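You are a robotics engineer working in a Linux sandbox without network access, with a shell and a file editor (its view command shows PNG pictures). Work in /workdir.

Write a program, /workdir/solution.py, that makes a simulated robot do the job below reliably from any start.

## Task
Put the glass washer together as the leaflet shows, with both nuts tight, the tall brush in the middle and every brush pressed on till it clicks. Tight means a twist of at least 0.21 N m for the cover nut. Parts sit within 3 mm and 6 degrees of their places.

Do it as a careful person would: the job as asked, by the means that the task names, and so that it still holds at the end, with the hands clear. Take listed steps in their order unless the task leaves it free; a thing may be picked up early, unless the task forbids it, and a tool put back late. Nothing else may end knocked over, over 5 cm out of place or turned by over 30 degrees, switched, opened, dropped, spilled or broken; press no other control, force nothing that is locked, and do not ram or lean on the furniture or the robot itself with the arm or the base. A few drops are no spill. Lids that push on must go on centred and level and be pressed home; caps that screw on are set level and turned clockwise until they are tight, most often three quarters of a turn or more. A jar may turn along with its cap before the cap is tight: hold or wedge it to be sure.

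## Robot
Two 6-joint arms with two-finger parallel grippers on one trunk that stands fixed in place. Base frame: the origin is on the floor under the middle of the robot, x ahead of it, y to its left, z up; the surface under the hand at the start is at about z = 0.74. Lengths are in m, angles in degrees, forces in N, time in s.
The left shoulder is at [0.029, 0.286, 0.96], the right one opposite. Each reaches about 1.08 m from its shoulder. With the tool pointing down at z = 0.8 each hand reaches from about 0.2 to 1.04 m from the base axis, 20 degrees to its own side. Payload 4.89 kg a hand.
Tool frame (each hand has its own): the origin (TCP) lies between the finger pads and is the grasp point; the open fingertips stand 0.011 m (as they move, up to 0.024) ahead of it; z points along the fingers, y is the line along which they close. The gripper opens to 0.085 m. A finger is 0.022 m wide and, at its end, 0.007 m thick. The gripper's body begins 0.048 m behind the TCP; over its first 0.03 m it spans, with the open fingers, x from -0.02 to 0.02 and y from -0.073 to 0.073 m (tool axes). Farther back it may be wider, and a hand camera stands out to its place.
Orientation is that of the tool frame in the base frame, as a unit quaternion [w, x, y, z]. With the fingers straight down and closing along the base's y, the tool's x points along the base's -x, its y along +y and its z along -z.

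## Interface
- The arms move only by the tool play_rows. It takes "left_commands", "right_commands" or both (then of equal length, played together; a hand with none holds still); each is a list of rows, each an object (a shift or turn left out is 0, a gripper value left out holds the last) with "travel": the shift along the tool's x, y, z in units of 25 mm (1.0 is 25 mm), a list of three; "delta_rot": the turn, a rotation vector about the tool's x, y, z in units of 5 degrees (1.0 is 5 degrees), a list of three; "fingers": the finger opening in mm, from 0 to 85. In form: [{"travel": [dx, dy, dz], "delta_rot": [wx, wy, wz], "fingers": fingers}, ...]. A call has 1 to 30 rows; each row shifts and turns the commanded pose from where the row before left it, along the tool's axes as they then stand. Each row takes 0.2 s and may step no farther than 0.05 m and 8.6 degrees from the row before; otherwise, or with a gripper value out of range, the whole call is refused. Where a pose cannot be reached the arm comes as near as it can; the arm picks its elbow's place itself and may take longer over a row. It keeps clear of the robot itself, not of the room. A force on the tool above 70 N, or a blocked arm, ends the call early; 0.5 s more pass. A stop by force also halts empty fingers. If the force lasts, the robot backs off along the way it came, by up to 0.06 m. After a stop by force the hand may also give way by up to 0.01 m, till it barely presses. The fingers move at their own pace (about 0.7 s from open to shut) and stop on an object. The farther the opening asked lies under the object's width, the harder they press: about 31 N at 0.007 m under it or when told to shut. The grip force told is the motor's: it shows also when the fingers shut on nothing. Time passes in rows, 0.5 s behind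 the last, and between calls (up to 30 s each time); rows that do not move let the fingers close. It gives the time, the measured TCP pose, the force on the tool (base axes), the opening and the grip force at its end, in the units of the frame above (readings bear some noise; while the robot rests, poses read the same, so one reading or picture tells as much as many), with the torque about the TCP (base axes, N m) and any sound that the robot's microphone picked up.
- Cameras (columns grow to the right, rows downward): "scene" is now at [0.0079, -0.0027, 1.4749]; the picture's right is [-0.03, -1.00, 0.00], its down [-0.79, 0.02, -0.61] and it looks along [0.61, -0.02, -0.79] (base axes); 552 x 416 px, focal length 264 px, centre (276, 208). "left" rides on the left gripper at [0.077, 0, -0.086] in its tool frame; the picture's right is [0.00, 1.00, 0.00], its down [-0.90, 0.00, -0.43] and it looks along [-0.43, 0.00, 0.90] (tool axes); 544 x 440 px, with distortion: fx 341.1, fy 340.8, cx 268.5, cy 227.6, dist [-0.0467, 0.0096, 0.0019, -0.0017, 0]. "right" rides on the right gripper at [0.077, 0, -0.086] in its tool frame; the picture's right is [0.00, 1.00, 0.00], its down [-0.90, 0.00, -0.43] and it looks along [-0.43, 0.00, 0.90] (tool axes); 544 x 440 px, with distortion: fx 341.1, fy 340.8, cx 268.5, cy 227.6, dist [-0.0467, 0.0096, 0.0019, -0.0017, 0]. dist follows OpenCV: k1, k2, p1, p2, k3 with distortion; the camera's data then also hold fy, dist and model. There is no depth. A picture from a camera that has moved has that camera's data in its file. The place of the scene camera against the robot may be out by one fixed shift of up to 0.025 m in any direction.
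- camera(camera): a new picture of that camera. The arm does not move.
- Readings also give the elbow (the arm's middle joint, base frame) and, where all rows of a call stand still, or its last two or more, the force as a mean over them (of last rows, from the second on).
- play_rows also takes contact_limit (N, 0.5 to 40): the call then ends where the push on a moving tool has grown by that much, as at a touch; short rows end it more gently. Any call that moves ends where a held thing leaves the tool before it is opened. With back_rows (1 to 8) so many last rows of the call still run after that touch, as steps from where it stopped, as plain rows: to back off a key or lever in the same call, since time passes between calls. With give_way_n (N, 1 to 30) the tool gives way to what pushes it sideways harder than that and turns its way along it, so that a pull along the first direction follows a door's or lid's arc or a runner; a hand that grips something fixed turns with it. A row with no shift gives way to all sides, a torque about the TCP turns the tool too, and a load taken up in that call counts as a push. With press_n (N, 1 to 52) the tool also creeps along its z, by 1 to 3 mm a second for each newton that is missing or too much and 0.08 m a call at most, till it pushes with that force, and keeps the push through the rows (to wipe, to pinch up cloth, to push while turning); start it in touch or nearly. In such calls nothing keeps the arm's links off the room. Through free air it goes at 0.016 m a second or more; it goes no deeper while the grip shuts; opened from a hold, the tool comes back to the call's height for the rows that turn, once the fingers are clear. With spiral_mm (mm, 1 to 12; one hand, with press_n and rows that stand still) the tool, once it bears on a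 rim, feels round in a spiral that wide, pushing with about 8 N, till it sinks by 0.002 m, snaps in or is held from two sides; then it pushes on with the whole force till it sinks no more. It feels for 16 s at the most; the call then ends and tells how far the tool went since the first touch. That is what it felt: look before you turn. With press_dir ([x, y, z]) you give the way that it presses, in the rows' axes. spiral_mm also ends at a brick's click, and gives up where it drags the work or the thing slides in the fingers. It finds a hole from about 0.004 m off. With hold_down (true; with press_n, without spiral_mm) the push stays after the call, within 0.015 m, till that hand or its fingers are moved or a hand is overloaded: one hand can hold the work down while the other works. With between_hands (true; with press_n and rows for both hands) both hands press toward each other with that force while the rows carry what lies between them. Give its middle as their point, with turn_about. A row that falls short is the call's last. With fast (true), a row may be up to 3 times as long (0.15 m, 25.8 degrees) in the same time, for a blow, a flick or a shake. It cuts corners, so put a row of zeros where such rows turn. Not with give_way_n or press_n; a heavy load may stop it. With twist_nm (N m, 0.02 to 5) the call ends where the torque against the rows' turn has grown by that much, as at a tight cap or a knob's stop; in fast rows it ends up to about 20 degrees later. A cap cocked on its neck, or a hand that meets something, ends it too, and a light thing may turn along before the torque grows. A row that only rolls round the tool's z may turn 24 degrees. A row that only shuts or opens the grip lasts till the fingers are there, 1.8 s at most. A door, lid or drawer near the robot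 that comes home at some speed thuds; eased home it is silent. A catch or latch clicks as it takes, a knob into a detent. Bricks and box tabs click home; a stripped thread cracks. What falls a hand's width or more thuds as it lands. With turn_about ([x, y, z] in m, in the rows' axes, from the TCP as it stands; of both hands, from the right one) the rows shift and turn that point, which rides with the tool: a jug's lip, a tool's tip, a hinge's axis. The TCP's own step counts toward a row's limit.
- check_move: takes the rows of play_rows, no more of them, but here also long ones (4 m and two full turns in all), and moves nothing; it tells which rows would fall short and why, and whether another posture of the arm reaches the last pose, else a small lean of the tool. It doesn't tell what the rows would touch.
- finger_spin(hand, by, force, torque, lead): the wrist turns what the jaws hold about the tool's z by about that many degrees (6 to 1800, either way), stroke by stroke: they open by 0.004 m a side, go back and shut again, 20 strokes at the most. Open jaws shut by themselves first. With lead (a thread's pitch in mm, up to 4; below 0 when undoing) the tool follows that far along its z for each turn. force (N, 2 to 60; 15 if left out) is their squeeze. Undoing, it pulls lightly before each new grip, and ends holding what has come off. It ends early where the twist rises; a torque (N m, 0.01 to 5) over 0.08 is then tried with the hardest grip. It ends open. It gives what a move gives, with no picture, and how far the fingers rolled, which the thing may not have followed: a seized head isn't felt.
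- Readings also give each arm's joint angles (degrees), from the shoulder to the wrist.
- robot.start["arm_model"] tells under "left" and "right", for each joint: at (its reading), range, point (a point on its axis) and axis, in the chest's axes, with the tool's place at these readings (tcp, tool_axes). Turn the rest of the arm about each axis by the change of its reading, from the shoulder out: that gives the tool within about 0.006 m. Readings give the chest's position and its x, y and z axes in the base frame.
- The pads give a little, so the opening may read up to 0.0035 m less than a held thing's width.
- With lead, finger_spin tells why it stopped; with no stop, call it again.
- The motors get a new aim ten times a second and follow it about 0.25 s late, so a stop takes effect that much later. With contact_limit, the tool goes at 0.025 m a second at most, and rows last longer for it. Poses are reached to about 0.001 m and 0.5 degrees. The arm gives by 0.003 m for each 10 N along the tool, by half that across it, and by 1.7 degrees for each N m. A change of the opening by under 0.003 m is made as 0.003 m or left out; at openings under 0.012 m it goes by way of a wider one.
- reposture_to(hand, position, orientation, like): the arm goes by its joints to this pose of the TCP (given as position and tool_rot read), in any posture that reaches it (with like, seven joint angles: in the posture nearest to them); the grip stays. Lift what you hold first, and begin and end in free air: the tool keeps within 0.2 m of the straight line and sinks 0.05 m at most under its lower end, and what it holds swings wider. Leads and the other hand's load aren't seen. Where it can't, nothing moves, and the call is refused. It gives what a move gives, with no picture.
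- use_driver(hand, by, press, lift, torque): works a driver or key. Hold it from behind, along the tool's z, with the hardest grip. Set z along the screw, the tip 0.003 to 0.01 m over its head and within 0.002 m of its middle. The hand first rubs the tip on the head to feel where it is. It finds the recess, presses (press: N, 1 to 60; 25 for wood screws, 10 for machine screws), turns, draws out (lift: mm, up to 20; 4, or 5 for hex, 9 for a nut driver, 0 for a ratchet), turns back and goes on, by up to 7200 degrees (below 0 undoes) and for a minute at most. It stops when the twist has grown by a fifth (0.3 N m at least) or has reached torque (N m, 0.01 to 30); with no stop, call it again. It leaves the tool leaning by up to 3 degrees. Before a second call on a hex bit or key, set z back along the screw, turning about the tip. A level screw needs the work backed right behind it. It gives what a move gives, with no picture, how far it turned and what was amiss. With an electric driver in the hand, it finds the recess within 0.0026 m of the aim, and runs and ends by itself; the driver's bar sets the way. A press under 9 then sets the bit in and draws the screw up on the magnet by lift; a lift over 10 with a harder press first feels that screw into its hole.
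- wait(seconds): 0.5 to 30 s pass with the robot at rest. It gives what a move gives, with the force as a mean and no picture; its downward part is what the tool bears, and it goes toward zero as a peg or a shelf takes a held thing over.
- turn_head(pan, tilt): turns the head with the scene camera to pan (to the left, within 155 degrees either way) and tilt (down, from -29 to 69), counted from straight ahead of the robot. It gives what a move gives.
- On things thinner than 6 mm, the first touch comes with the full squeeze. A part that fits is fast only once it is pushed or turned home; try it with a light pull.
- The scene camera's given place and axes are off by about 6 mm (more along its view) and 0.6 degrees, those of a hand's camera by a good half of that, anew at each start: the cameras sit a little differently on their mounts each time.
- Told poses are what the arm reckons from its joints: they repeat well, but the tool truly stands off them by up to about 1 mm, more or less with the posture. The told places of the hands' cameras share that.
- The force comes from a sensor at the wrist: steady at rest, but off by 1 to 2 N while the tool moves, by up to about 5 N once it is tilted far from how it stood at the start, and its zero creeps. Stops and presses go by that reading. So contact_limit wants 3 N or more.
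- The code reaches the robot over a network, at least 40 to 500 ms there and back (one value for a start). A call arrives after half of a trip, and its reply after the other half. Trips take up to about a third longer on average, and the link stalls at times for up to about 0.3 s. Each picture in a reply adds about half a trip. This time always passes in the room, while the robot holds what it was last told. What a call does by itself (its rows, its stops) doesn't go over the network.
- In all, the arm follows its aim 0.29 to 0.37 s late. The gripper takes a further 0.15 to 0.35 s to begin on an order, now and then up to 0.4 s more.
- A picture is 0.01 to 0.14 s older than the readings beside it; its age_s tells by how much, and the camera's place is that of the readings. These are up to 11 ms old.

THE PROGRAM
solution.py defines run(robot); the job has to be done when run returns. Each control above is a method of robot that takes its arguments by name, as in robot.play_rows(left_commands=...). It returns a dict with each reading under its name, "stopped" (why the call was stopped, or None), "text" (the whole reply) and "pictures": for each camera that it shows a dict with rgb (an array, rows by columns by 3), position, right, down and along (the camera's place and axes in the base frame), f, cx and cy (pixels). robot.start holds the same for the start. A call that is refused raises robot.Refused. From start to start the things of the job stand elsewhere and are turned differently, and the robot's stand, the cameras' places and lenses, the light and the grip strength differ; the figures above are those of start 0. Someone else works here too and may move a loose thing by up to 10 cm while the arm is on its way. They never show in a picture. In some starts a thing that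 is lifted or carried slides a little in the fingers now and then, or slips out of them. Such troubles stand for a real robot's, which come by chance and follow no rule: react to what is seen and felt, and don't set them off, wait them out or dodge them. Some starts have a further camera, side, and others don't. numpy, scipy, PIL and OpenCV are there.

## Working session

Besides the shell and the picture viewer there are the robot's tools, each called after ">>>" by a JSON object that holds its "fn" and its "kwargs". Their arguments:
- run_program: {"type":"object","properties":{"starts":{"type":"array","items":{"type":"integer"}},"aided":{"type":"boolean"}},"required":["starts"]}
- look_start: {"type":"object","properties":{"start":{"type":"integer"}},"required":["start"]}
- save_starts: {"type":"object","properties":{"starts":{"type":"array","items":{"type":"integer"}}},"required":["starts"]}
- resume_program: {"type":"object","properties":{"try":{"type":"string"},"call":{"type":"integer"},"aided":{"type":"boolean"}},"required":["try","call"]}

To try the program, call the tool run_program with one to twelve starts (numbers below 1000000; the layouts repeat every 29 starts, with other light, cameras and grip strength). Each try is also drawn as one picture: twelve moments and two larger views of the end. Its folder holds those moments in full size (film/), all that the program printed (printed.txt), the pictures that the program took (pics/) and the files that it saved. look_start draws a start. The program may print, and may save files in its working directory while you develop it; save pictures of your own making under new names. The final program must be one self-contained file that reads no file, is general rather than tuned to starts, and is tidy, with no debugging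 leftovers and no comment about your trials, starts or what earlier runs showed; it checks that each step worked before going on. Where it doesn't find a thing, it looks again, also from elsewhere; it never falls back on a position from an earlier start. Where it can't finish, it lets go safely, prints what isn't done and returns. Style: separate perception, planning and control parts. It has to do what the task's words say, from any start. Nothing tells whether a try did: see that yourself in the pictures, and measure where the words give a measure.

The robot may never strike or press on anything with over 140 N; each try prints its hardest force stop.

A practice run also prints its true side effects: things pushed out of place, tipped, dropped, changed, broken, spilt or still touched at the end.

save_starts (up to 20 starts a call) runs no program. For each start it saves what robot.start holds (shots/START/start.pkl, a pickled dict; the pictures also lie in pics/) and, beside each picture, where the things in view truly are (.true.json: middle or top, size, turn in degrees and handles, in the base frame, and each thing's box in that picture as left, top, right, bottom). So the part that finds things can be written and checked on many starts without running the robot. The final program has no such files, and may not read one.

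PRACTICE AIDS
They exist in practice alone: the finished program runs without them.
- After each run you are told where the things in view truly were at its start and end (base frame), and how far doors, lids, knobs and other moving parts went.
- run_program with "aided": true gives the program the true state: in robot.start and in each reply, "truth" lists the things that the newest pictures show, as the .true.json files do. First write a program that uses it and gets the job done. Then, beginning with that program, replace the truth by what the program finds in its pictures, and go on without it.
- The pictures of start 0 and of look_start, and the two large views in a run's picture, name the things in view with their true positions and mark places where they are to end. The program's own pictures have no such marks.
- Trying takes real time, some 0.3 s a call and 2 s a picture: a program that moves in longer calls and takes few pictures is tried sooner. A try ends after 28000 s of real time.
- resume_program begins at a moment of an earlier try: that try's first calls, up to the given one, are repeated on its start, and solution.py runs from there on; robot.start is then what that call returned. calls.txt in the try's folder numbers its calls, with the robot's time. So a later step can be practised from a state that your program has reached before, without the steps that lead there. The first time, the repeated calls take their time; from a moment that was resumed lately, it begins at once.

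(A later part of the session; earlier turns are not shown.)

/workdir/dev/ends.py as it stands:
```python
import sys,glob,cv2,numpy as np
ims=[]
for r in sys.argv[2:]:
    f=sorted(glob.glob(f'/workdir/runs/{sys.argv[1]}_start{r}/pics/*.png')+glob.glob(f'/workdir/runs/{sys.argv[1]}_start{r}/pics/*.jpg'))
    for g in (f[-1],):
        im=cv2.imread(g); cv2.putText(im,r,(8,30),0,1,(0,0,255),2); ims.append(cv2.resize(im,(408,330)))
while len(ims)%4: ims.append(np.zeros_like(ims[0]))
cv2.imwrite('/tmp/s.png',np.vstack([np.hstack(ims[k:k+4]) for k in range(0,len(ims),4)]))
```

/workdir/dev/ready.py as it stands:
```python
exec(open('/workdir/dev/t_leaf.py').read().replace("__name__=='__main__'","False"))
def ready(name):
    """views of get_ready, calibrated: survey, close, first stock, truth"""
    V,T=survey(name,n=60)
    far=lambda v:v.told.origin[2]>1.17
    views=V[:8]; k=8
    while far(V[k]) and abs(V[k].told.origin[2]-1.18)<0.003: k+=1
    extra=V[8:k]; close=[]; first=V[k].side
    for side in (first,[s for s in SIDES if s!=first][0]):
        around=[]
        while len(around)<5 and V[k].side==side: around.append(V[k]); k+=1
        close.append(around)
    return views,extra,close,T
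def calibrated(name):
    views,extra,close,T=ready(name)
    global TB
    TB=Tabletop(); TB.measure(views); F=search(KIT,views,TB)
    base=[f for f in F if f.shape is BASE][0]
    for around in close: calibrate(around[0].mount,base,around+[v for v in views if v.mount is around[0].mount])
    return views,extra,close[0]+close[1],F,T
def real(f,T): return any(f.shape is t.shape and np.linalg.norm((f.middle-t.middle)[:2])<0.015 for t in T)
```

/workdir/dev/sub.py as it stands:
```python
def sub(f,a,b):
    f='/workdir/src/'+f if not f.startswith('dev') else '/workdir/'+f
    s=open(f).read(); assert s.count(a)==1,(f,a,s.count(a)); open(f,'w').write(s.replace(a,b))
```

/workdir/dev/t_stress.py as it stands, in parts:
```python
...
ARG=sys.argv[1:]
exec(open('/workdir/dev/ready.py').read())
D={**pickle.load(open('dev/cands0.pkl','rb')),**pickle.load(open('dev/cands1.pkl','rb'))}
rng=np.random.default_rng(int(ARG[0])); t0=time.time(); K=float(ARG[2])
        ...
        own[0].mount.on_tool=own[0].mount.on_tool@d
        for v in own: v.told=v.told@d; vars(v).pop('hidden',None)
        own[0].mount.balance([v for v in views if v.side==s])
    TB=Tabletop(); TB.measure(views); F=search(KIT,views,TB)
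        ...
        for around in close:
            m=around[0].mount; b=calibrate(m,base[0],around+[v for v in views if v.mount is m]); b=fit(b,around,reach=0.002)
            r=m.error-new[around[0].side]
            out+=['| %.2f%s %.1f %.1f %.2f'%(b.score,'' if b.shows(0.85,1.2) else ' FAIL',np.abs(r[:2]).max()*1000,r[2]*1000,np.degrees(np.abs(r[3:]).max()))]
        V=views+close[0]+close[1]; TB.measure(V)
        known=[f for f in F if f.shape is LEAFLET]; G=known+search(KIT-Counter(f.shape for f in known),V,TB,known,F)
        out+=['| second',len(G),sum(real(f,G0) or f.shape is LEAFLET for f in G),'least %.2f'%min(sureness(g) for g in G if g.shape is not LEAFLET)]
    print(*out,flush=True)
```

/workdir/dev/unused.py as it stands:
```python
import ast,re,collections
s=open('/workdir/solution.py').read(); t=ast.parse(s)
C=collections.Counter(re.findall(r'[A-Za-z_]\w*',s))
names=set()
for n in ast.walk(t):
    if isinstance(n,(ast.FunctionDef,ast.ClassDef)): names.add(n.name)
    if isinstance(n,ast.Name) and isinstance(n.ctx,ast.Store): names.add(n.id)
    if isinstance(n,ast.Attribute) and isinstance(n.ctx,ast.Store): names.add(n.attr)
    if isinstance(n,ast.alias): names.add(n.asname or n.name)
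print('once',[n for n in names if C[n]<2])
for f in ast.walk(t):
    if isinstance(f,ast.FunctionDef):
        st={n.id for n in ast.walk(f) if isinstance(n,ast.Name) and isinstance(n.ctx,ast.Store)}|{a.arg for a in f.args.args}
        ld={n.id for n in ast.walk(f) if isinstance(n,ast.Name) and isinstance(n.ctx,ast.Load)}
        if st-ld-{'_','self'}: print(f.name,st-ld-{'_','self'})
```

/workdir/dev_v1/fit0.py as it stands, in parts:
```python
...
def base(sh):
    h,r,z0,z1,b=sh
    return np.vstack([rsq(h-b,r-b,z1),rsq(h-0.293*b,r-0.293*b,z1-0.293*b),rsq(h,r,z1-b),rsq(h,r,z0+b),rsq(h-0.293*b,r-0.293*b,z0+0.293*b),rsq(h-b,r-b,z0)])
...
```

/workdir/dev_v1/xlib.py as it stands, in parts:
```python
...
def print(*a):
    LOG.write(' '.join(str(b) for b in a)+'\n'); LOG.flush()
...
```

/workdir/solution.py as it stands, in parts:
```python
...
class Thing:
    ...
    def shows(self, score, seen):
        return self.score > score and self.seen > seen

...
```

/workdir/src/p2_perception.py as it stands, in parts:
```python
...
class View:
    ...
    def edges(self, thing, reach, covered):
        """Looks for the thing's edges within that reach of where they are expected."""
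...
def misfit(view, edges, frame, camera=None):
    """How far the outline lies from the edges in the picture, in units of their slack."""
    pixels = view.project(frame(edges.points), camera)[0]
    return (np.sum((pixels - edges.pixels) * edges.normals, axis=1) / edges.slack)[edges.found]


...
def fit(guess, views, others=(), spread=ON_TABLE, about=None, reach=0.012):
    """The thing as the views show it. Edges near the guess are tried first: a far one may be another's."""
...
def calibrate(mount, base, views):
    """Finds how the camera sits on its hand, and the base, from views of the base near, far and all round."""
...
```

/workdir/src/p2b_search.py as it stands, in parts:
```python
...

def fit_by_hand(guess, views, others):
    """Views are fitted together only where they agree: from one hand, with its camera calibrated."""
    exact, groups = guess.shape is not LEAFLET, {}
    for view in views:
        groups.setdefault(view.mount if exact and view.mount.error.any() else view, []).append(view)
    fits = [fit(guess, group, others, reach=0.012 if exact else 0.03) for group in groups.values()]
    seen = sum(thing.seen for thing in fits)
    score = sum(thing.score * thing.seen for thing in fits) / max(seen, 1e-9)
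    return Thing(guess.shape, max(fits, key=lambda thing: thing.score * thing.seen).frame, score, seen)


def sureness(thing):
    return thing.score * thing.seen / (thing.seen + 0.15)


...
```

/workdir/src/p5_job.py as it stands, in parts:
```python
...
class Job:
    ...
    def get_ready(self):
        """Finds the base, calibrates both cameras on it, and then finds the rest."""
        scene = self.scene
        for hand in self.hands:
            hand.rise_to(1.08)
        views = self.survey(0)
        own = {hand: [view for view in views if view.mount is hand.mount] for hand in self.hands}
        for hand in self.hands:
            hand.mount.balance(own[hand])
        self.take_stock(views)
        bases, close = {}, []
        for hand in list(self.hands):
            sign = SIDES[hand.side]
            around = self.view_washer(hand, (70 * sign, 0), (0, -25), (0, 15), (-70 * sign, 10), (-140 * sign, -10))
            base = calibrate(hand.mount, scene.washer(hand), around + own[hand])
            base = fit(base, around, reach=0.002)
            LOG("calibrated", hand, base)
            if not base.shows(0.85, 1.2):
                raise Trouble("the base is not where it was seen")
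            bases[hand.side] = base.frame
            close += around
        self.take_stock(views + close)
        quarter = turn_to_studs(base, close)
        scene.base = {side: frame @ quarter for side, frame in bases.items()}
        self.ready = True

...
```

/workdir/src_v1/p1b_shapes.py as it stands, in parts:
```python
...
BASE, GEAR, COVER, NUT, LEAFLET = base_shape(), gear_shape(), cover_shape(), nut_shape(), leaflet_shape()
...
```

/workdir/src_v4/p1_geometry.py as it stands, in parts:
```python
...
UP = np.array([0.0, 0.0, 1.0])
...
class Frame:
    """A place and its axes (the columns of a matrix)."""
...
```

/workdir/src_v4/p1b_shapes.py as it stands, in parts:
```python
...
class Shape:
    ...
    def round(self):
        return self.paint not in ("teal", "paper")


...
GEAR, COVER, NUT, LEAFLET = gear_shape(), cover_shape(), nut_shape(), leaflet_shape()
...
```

```bash
cd /workdir; python - <<'EOF'
exec(open('/workdir/dev/sub.py').read())
sub('p2b_search.py','''def fit_by_hand(guess, views, others):
    """Views are fitted together only where they agree: from one hand, with its camera calibrated."""
    exact, groups = guess.shape is not LEAFLET, {}
    for view in views:
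        groups.setdefault(view.mount if exact and view.mount.error.any() else view, []).append(view)
    fits = [fit(guess, group, others, reach=0.012 if exact else 0.03) for group in groups.values()]
''','''def fit_roughly(guess, view, others):
    """To a camera that is not yet calibrated, a thing on the table may seem a little higher or lower."""
    thing = fit(guess, [view], others, (0.02, 0.02, 0.006, 0, 0, 0.2))
    rise = thing.frame.origin[2] - guess.frame.origin[2]
    return replace(thing, frame=Frame(-rise * UP) @ thing.frame, score=thing.score * (abs(rise) < 0.025))


def fit_by_hand(guess, views, others):
    """Views are fitted together only where they agree: from one hand, with its camera calibrated."""
    mounts = dict.fromkeys(view.mount for view in views)
    if guess.shape is LEAFLET:
        fits = [fit(guess, [view], others, reach=0.03) for view in views]
    elif all(mount.error.any() for mount in mounts):
        fits = [fit(guess, [view for view in views if view.mount is mount], others) for mount in mounts]
    else:
        fits = [fit_roughly(guess, view, others) for view in views]
''')
EOF
sed -n '/^def fit_roughly/,/^def sureness/p' src/p2b_search.py
(OMP_NUM_THREADS=1 python dev/t_stress.py 1 400 2 > /tmp/a.txt 2>&1 &); OMP_NUM_THREADS=1 python dev/t_stress.py 2 400 1.5; sleep 25; cat /tmp/a.txt
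```

```text
def fit_roughly(guess, view, others):
    """To a camera that is not yet calibrated, a thing on the table may seem a little higher or lower."""
    thing = fit(guess, [view], others, (0.02, 0.02, 0.006, 0, 0, 0.2))
    rise = thing.frame.origin[2] - guess.frame.origin[2]
    return replace(thing, frame=Frame(-rise * UP) @ thing.frame, score=thing.score * (abs(rise) < 0.025))


def fit_by_hand(guess, views, others):
    """Views are fitted together only where they agree: from one hand, with its camera calibrated."""
    mounts = dict.fromkeys(view.mount for view in views)
    if guess.shape is LEAFLET:
        fits = [fit(guess, [view], others, reach=0.03) for view in views]
    elif all(mount.error.any() for mount in mounts):
        fits = [fit(guess, [view for view in views if view.mount is mount], others) for mount in mounts]
    else:
        fits = [fit_roughly(guess, view, others) for view in views]
    seen = sum(thing.seen for thing in fits)
    score = sum(thing.score * thing.seen for thing in fits) / max(seen, 1e-9)
    return Thing(guess.shape, max(fits, key=lambda thing: thing.score * thing.seen).frame, score, seen)


def sureness(thing):
138 z [-8, 10] first 15 15 miss [] base 0.95 | 0.98 0.0 -0.0 0.01 | 0.93 0.0 0.0 0.00 | second 15 15 least 0.68
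131 z [11, 8] first 15 15 miss [] base 0.83 | 0.96 0.1 0.0 0.02 | 0.93 0.0 0.0 0.00 | second 15 15 least 0.77
129 z [11, 10] first 15 15 miss [] base 0.95 | 0.98 0.0 -0.0 0.00 | 0.94 0.1 0.0 0.03 | second 15 15 least 0.78
139 z [-9, 8] first 15 15 miss [] base 0.91 | 0.96 0.1 0.0 0.01 | 0.95 0.0 0.0 0.01 | second 15 15 least 0.75
144 z [10, 9] first 15 15 miss [] base 0.92 | 0.97 0.0 0.0 0.00 | 0.93 0.0 0.0 0.00 | second 15 15 least 0.76
126 z [-9, -8] first 15 15 miss [] base 0.95 | 0.98 0.0 -0.0 0.00 | 0.93 0.0 0.0 0.01 | second 15 15 least 0.80
147 z [-9, 11] first 15 15 miss [] base 0.95 | 0.98 0.0 0.0 0.00 | 0.94 0.0 -0.0 0.01 | second 15 15 least 0.81
116 z [-8, 10] first 15 15 miss [] base 0.95 | 0.98 0.1 -0.0 0.01 | 0.98 0.0 0.0 0.01 | second 15 15 least 0.81
114 z [11, 12] first 15 15 miss [] base 0.95 | 0.98 0.1 -0.0 0.02 | 0.94 0.0 -0.0 0.00 | second 15 15 least 0.75
123 z [-12, 10] first 15 15 miss [] base 0.91 | 0.98 0.1 -0.0 0.02 | 0.95 0.0 -0.0 0.00 | second 15 15 least 0.77
120 z [12, -10] first 15 15 miss [] base 0.92 | 0.98 0.0 -0.0 0.00 | 0.95 0.0 0.0 0.01 | second 15 15 least 0.80
143 z [-11, 11] first 15 14 miss [] base 0.95 | 0.99 0.0 -0.0 0.01 | 0.95 0.0 -0.0 0.01 | second 15 15 least 0.78
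153 z [8, 8] first 15 15 miss [] base 0.95 | 0.95 0.1 0.0 0.04 | 0.94 0.1 0.0 0.01 | second 15 15 least 0.79
137 z [-11, -8] first 15 15 miss [] base 0.92 | 0.98 0.0 -0.0 0.00 | 0.92 0.2 -0.0 0.03 | second 15 15 least 0.75
118 z [-9, 10] first 15 15 miss [] base 0.95 | 0.98 0.0 -0.0 0.01 | 0.94 0.0 -0.0 0.02 | second 15 15 least 0.79
119 z [-12, -11] first 15 15 miss [] base 0.90 | 0.98 0.1 0.0 0.01 | 0.92 0.0 0.0 0.02 | second 15 15 least 0.78
137 z [-9, 10] first 15 14 miss [] base 0.86 | 0.98 0.0 0.0 0.00 | 0.92 0.1 -0.0 0.02 | second 15 15 least 0.75
137 z [-8, 12] first 15 15 miss [] base 0.91 | 0.99 0.0 0.0 0.01 | 0.92 0.1 -0.0 0.02 | second 15 15 least 0.75
144 z [-9, -11] first 15 15 miss [] base 0.92 | 0.96 0.0 0.0 0.01 | 0.93 0.1 0.0 0.02 | second 15 15 least 0.77
140 z [10, -10] first 15 15 miss [] base 0.94 | 0.98 0.0 0.0 0.00 | 0.93 0.0 -0.0 0.00 | second 15 15 least 0.77
127 z [12, -13] first 15 15 miss [] base 0.95 | 0.99 0.1 0.0 0.01 | 0.95 0.0 -0.0 0.00 | second 15 15 least 0.75
143 z [-16, -11] first 15 14 miss [] base 0.92 | 0.99 0.0 0.0 0.01 | 0.95 0.0 -0.0 0.01 | second 15 15 least 0.78
131 z [10, 15] first 15 15 miss [] base 0.92 | 0.96 0.0 -0.0 0.00 | 0.93 0.0 0.0 0.00 | second 15 15 least 0.80
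122 z [-10, -14] first 15 15 miss [] base 0.90 | 0.96 0.1 0.0 0.01 | 0.96 0.0 -0.0 0.01 | second 15 15 least 0.82
163 z [11, -15] first 14 14 miss ['nut'] base 0.95 | 0.98 0.1 0.0 0.01 | 0.93 0.0 0.0 0.00 | second 15 15 least 0.80
130 z [-15, -10] first 15 15 miss [] base 0.88 | 0.98 0.0 0.0 0.01 | 0.93 0.0 -0.0 0.01 | second 15 15 least 0.73
157 z [-13, 11] first 15 15 miss [] base 0.94 | 0.98 0.0 0.0 0.01 | 0.93 0.1 0.1 0.02 | second 15 15 least 0.62
124 z [-13, -13] first 15 13 miss [] base 0.94 | 0.96 0.5 0.0 0.09 | 0.95 0.3 0.0 0.05 | second 15 15 least 0.79
116 z [-16, -10] first 15 15 miss [] base 0.94 | 0.98 0.0 -0.0 0.00 | 0.97 0.2 0.0 0.03 | second 15 15 least 0.78
122 z [13, 12] first 15 15 miss [] base 0.95 | 0.97 0.1 -0.0 0.02 | 0.96 0.0 0.0 0.01 | second 15 15 least 0.80
128 z [-12, 12] first 15 15 miss [] base 0.93 | 0.96 0.1 -0.0 0.01 | 0.95 0.2 0.0 0.04 | second 15 15 least 0.68
157 z [13, 14] first 15 7 miss [] base 0.94 | 0.98 0.1 0.0 0.01 | 0.94 0.6 0.0 0.12 | second 15 15 least 0.62
148 z [13, -14] first 15 14 miss [] base 0.94 | 0.95 0.0 -0.0 0.00 | 0.94 0.0 0.0 0.00 | second 15 15 least 0.80
136 z [-15, 11] first 15 15 miss [] base 0.93 | 0.98 0.1 -0.1 0.02 | 0.95 0.0 -0.0 0.00 | second 15 15 least 0.73
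123 z [10, -14] first 15 15 miss [] base 0.95 | 0.98 0.1 -0.0 0.02 | 0.95 0.0 -0.0 0.00 | second 15 15 least 0.77
142 z [12, 10] first 15 15 miss [] base 0.96 | 0.99 0.0 -0.0 0.00 | 0.95 0.0 -0.1 0.00 | second 15 15 least 0.76
121 z [-12, -16] first 15 15 miss [] base 0.94 | 0.98 0.2 0.0 0.04 | 0.93 0.1 -0.0 0.02 | second 15 15 least 0.80
115 z [16, -14] first 14 6 miss ['leaflet'] base 0.95 | 0.97 0.0 0.0 0.00 | 0.92 0.3 -0.1 0.05 | second 15 15 least 0.78
158 z [-10, -11] first 15 15 miss [] base 0.96 | 0.98 0.0 0.0 0.01 | 0.93 0.0 -0.0 0.01 | second 15 15 least 0.80
117 z [-13, 12] first 15 15 miss [] base 0.94 | 0.97 0.0 -0.0 0.00 | 0.93 1.4 0.1 0.26 | second 15 15 least 0.77
```

```bash
cd /workdir; python - <<'EOF'
s=open('dev/t_stress.py').read()
s=s.replace("        for v in own: v.told=v.told@d; vars(v).pop('hidden',None)\n","""        blur,noise,cast=rng.uniform(0.5,1.3),rng.uniform(2,8),np.exp(rng.uniform(-0.1,0.1,3)); note.append('b%.1f n%.0f c%s'%(blur,noise,(np.log(cast/cast[1])*100).round()[::2]))
        for v in own:
            v.told=v.told@d; vars(v).pop('hidden',None)
            if len(ARG)>3: v.rgb=np.clip(cv2.GaussianBlur(v.rgb.astype(np.float32),(0,0),blur)*cast+rng.normal(size=v.rgb.shape)*noise,0,255).astype(np.uint8)
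""").replace("    new={}\n","    new={}; note=[]\n").replace("print(*out,flush=True)","print(*out,*(note if len(ARG)>3 else []),flush=True)")
s=s.replace("b=fit(b,around,reach=0.002)","b2=fit(b,around,[f for f in F if f.shape is not BASE],reach=0.002); b=fit(b,around,reach=0.002)")
s=s.replace("out+=['| %.2f%s %.1f %.1f %.2f'%(b.score,","out+=['| %.2f/%.2f%s %.1f %.1f %.2f'%(b.score,b2.score,")
s=s.replace("'least %.2f'%min(sureness(g) for g in G if g.shape is not LEAFLET)","'least %.2f %s'%min((sureness(g),g.shape.name) for g in G if g.shape is not LEAFLET)")
open('dev/t_stress.py','w').write(s)
EOF
(OMP_NUM_THREADS=1 python dev/t_stress.py 3 330 1 x > /tmp/a.txt 2>&1 &); OMP_NUM_THREADS=1 python dev/t_stress.py 4 330 1 x; sleep 25; cat /tmp/a.txt
```

```text
149 z [6, -5] first 15 15 miss [] base 0.94 | 0.97/0.97 0.2 -0.0 0.05 | 0.93/0.93 0.5 -0.0 0.10 | second 15 15 least 0.75 short brush b1.2 n5 c[ 9. -1.] b1.1 n5 c[-8.  2.]
125 z [6, -5] first 15 15 miss [] base 0.92 | 0.98/0.98 0.1 0.0 0.03 | 0.96/0.96 0.4 0.0 0.07 | second 15 15 least 0.78 tall brush b1.0 n5 c[-10.   1.] b0.6 n5 c[9. 9.]
158 z [7, 6] first 15 15 miss [] base 0.95 | 0.97/0.97 0.0 0.0 0.01 | 0.94/0.94 0.3 0.0 0.05 | second 15 15 least 0.75 short brush b1.2 n5 c[-1. -2.] b0.7 n2 c[12. 13.]
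112 z [-5, 7] first 15 15 miss [] base 0.92 | 0.98/0.98 0.4 -0.0 0.06 | 0.93/0.93 0.3 -0.0 0.06 | second 15 15 least 0.73 short brush b0.9 n2 c[ 0. -5.] b0.9 n5 c[3. 3.]
141 z [6, -6] first 15 15 miss [] base 0.93 | 0.96/0.96 0.8 0.0 0.14 | 0.93/0.93 0.2 0.0 0.03 | second 15 15 least 0.75 short brush b0.8 n3 c[-5.  0.] b1.2 n6 c[12. 11.]
163 z [7, 6] first 15 15 miss [] base 0.95 | 0.98/0.98 0.1 0.0 0.02 | 0.94/0.94 1.4 0.1 0.25 | second 15 15 least 0.78 short brush b0.9 n5 c[11. -4.] b1.0 n3 c[ -2. -12.]
135 z [-7, -5] first 15 15 miss [] base 0.92 | 0.95/0.95 0.7 0.1 0.13 | 0.95/0.95 0.1 0.0 0.02 | second 15 15 least 0.79 short brush b0.7 n5 c[ 7. -8.] b1.3 n4 c[5. 4.]
117 z [7, -6] first 15 15 miss [] base 0.92 | 0.98/0.98 0.2 0.0 0.05 | 0.94/0.94 1.1 0.1 0.21 | second 15 15 least 0.73 short brush b1.0 n5 c[11. -2.] b0.5 n6 c[11. 11.]
114 z [8, -7] first 15 15 miss [] base 0.93 | 0.98/0.98 0.5 0.0 0.08 | 0.95/0.95 0.3 0.1 0.05 | second 15 15 least 0.73 short brush b0.7 n7 c[-1.  8.] b0.9 n4 c[-13.  -3.]
124 z [5, -8] first 15 15 miss [] base 0.95 | 0.97/0.97 0.7 0.1 0.11 | 0.96/0.96 0.3 0.1 0.05 | second 15 15 least 0.82 short brush b0.6 n8 c[-9.  4.] b0.8 n7 c[ -8. -12.]
139 z [-7, -7] first 15 15 miss [] base 0.93 | 0.97/0.97 0.1 -0.0 0.03 | 0.95/0.95 0.1 0.1 0.02 | second 15 15 least 0.75 short brush b0.9 n4 c[ 2. -6.] b0.6 n3 c[ 2. -3.]
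151 z [8, -7] first 15 15 miss [] base 0.92 | 0.98/0.98 0.2 0.1 0.03 | 0.92/0.92 0.4 0.1 0.08 | second 15 15 least 0.77 short brush b1.2 n8 c[ -1. -14.] b0.9 n5 c[-1.  3.]
153 z [7, -8] first 15 15 miss [] base 0.96 | 0.98/0.98 0.1 -0.0 0.01 | 0.94/0.94 0.2 0.0 0.05 | second 15 15 least 0.77 short brush b0.6 n3 c[-2. -7.] b1.0 n3 c[13. -0.]
122 z [-7, -5] first 15 15 miss [] base 0.94 | 0.98/0.98 0.3 0.1 0.06 | 0.95/0.95 0.1 0.0 0.03 | second 15 15 least 0.81 short brush b0.6 n3 c[4. 5.] b1.0 n4 c[  4. -12.]
133 z [-6, 6] first 15 15 miss [] base 0.94 | 0.98/0.98 0.4 0.0 0.09 | 0.95/0.95 0.3 0.1 0.06 | second 15 15 least 0.79 short brush b0.9 n5 c[-6.  3.] b0.8 n4 c[10.  8.]
142 z [-5, 6] first 15 15 miss [] base 0.95 | 0.98/0.98 0.1 0.0 0.03 | 0.94/0.94 0.3 -0.0 0.05 | second 15 15 least 0.77 short brush b1.1 n3 c[-3. -2.] b0.8 n5 c[-3.  2.]
149 z [7, -6] first 15 15 miss [] base 0.94 | 0.97/0.97 0.5 0.1 0.09 | 0.92/0.92 0.3 0.0 0.05 | second 15 15 least 0.80 short brush b1.1 n2 c[ -5. -15.] b1.3 n5 c[-6. -4.]
136 z [-6, -6] first 15 15 miss [] base 0.93 | 0.96/0.96 0.8 0.0 0.15 | 0.95/0.95 0.6 -0.1 0.09 | second 15 15 least 0.68 short brush b1.1 n6 c[-1.  7.] b1.0 n8 c[1. 6.]
150 z [6, 6] first 15 15 miss [] base 0.94 | 0.97/0.97 0.0 -0.0 0.02 | 0.94/0.94 0.4 -0.1 0.16 | second 15 15 least 0.73 nut b1.2 n7 c[-2. -8.] b0.9 n2 c[-7.  2.]
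116 z [-8, 7] first 15 15 miss [] base 0.94 | 0.98/0.98 0.0 0.0 0.01 | 0.95/0.95 0.4 -0.1 0.07 | second 15 15 least 0.78 tall brush b1.3 n3 c[-3. -3.] b0.8 n5 c[8. 4.]
133 z [6, -7] first 15 15 miss [] base 0.93 | 0.98/0.98 0.3 0.1 0.06 | 0.96/0.96 0.1 0.0 0.02 | second 15 15 least 0.78 short brush b0.6 n6 c[-5.  8.] b0.9 n5 c[15. 15.]
151 z [-7, -5] first 15 15 miss [] base 0.93 | 0.98/0.98 0.2 0.0 0.04 | 0.94/0.94 0.7 0.1 0.13 | second 15 15 least 0.78 short brush b1.1 n7 c[3. 7.] b0.7 n3 c[ 5. -4.]
120 z [-6, 7] first 15 15 miss [] base 0.95 | 0.98/0.98 0.3 0.0 0.05 | 0.95/0.95 0.3 0.0 0.06 | second 15 15 least 0.79 short brush b0.9 n3 c[11.  1.] b0.7 n3 c[ -0. -12.]
144 z [-5, -6] first 15 15 miss [] base 0.92 | 0.96/0.96 0.4 -0.0 0.07 | 0.94/0.94 0.6 -0.0 0.11 | second 15 15 least 0.76 short brush b1.1 n7 c[-1. -4.] b0.9 n6 c[-0.  2.]
136 z [-6, -7] first 15 15 miss [] base 0.92 | 0.98/0.98 0.4 -0.1 0.09 | 0.96/0.96 0.8 0.0 0.14 | second 15 15 least 0.71 short brush b1.1 n3 c[-5. -1.] b0.6 n6 c[2. 6.]
157 z [7, -6] first 15 15 miss [] base 0.93 | 0.97/0.97 0.3 0.0 0.05 | 0.92/0.92 1.2 0.0 0.21 | second 15 15 least 0.65 tall brush b1.3 n3 c[-0.  1.] b1.0 n5 c[  1. -15.]
141 z [6, -6] first 15 15 miss [] base 0.91 | 0.95/0.95 0.3 0.0 0.05 | 0.94/0.94 0.5 0.1 0.09 | second 15 15 least 0.72 short brush b1.2 n7 c[ 5. -2.] b1.1 n3 c[-3. -2.]
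155 z [-5, 5] first 15 15 miss [] base 0.92 | 0.97/0.97 0.2 -0.0 0.04 | 0.93/0.93 1.4 -0.0 0.27 | second 15 15 least 0.72 short brush b1.3 n6 c[-4. -1.] b0.8 n7 c[13. 15.]
128 z [5, 6] first 15 15 miss [] base 0.93 | 0.98/0.98 0.1 0.0 0.02 | 0.96/0.96 2.0 -0.1 0.40 | second 15 15 least 0.67 short brush b1.0 n7 c[-10.   6.] b0.8 n6 c[ 6. 11.]
137 z [6, 8] first 14 14 miss ['leaflet'] base 0.92 | 0.96/0.96 1.1 0.2 0.19 | 0.94/0.94 0.0 0.0 0.01 | second 14 14 least 0.80 tall brush b0.5 n5 c[ 2. -6.] b1.3 n6 c[ 3. -5.]
```

```bash
cd /workdir; cat > dev/t_cal4.py <<'EOF'
exec(open('/workdir/dev/ready.py').read())
for name in ['030_start128','038_start155','037_start163','029_start117','041_start161']:
    views,extra,close,T=ready(name)
    B=[t for t in T if t.shape is BASE][0]
    for around in close:
        m=around[0].mount; own=[v for v in views if v.mount is m]; E=[]; b=B
        for it in range(3):
            b=calibrate(m,b,around+own); E.append((np.r_[m.error[:3]*1000,np.degrees(m.error[3:])]).round(2))
        def sc(v):
            e=v.edges(b,0.002,v.hidden)
            if e is None: return '-'
            r=misfit(v,e,b.frame); return '%.2f/%.2f/%.1f/z%.2f'%(np.sum(np.abs(r)<3.5)/len(e.points),e.seen,np.median(np.abs(r)) if len(r) else 0,v.told.origin[2])
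        print(name[-3:],around[0].side,*E,(b.frame.origin-B.frame.origin)[:2]*1000); print('     ',*map(sc,around),'|',*map(sc,own))
EOF
python dev/t_cal4.py
```

```text
128 right [-0.12  1.76  1.57 -0.42  0.23 -0.1 ] [-0.12  1.76  1.57 -0.42  0.23 -0.1 ] [-0.12  1.76  1.57 -0.42  0.23 -0.1 ] [-0.5708 -0.5148]
      0.99/0.97/0.3/z1.01 1.00/0.92/0.5/z1.03 0.97/1.00/0.3/z0.97 0.88/1.00/0.7/z0.98 0.99/1.00/0.4/z1.02 | 0.89/0.47/2.3/z1.18 0.94/0.42/0.4/z1.18 1.00/0.66/0.8/z1.18 0.99/1.00/0.5/z1.18
128 left [-5.44 -0.73  7.22  0.16  0.65  0.23] [-5.44 -0.74  7.23  0.16  0.65  0.23] [-5.44 -0.74  7.22  0.16  0.65  0.23] [ 0.5211 -0.381 ]
      0.99/0.95/0.5/z1.00 1.00/0.89/0.6/z1.03 0.97/0.97/0.6/z0.97 0.79/0.99/1.0/z0.98 0.99/0.98/0.5/z1.02 | - - 1.00/0.38/0.7/z1.18 0.77/0.37/3.1/z1.18
155 right [ 1.09  0.07  4.43 -0.34 -0.08 -0.3 ] [ 1.09  0.07  4.43 -0.34 -0.08 -0.3 ] [ 1.09  0.07  4.43 -0.34 -0.08 -0.3 ] [-0.9479 -0.1014]
      0.99/0.98/0.2/z1.00 1.00/0.86/0.2/z1.03 0.95/0.99/0.3/z0.97 0.98/0.99/0.4/z0.98 0.99/0.99/0.3/z1.02 | 1.00/0.46/0.3/z1.18 0.67/0.17/0.2/z1.18 0.46/0.42/0.4/z1.18 1.00/1.00/0.2/z1.18
155 left [-0.23 -0.18  0.29  0.21  0.    0.02] [-0.23 -0.18  0.29  0.21  0.    0.02] [-0.23 -0.18  0.29  0.21  0.    0.02] [-0.4281  0.0605]
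      0.99/0.95/0.5/z1.00 1.00/0.88/0.4/z1.03 0.95/1.00/0.4/z0.97 0.72/0.99/0.5/z0.98 0.98/1.00/0.3/z1.02 | - - 0.63/0.38/2.0/z1.18 0.82/0.92/0.7/z1.18
163 right [-1.26 -0.41 -5.74 -0.44 -0.19  0.07] [-1.26 -0.41 -5.74 -0.44 -0.19  0.07] [-1.26 -0.41 -5.74 -0.44 -0.19  0.07] [ 0.6076 -0.8362]
      0.99/0.97/0.3/z1.00 1.00/0.87/0.2/z1.03 0.98/1.00/0.4/z0.97 0.97/0.99/0.3/z0.98 0.99/1.00/0.3/z1.02 | 0.96/0.54/0.6/z1.18 0.56/0.23/0.5/z1.18 1.00/0.47/1.4/z1.18 1.00/1.00/0.3/z1.18
163 left [-2.87 -1.41 -1.56 -0.32 -0.09  0.06] [-2.87 -1.41 -1.56 -0.32 -0.09  0.06] [-2.87 -1.41 -1.56 -0.32 -0.09  0.06] [ 0.675  -0.3793]
      0.99/0.96/0.2/z1.00 1.00/0.86/0.2/z1.03 0.97/1.00/0.4/z0.97 0.73/0.99/0.8/z0.98 0.99/1.00/0.3/z1.02 | - - 0.46/0.35/2.6/z1.18 0.71/0.90/0.3/z1.18
117 right [ 1.42  2.99  0.7   0.18  0.25 -0.05] [ 1.42  2.99  0.7   0.18  0.25 -0.05] [ 1.42  2.99  0.7   0.18  0.25 -0.05] [ 1.1828 -1.3748]
      0.99/0.97/0.2/z1.00 1.00/0.86/0.4/z1.03 0.96/1.00/0.3/z0.97 0.93/1.00/0.3/z0.98 0.99/0.99/0.3/z1.02 | 0.98/0.59/0.4/z1.18 0.64/0.16/0.2/z1.18 0.86/0.26/0.5/z1.18 1.00/1.00/0.4/z1.18
117 left [-2.83 -1.56 -7.09 -0.23  0.75  0.05] [-2.82 -1.56 -7.09 -0.23  0.75  0.05] [-2.82 -1.56 -7.09 -0.23  0.75  0.05] [ 1.0015 -0.3828]
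      0.99/0.97/0.3/z1.00 0.99/0.92/0.4/z1.03 0.95/1.00/0.4/z0.97 0.73/0.99/0.4/z0.98 0.99/0.99/0.5/z1.02 | - - 0.91/0.20/3.0/z1.18 0.76/0.69/2.3/z1.18
161 right [ 1.22  4.25 -5.89 -0.11 -0.07 -0.2 ] [ 1.22  4.25 -5.89 -0.11 -0.07 -0.2 ] [ 1.22  4.25 -5.89 -0.11 -0.07 -0.2 ] [-1.8494 -0.7646]
      0.98/0.99/0.6/z1.00 1.00/0.93/0.4/z1.03 0.99/1.00/0.7/z0.97 0.97/0.99/0.3/z0.98 0.99/0.99/0.3/z1.02 | 1.00/0.23/0.2/z1.18 0.88/0.16/0.4/z1.18 1.00/1.00/0.5/z1.18 0.97/0.77/0.9/z1.18
161 left [-0.42 -1.29 -2.54 -0.31  0.12  0.29] [-0.42 -1.29 -2.54 -0.31  0.12  0.29] [-0.42 -1.29 -2.54 -0.31  0.12  0.29] [-0.0166 -0.0122]
      0.99/0.97/0.4/z1.01 1.00/0.85/0.3/z1.03 0.97/1.00/0.4/z0.97 0.72/1.00/0.8/z0.98 0.99/1.00/0.6/z1.02 | 1.00/0.23/0.6/z1.18 - 1.00/1.00/0.5/z1.18 0.87/0.76/1.2/z1.18
```

```bash
cd /workdir; python - <<'EOF'
exec(open('/workdir/dev/sub.py').read())
sub('p5_job.py','if not base.shows(0.85, 1.2):','if not base.shows(0.8, 1.2):')
EOF
python dev/build.py final; python dev/unused.py; awk 'length>120' solution.py; cp solution.py solution_v10_final.py.bak; md5sum solution.py; python dev/ends.py 041 186 171 159 160 161 162 164 165 166 167 168 169
```

```text
1925 lines
once ['run', '__matmul__', '__post_init__', '__call__']
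ed7eedbdd39bd93f76d4d98b76f92b3e  solution.py
```

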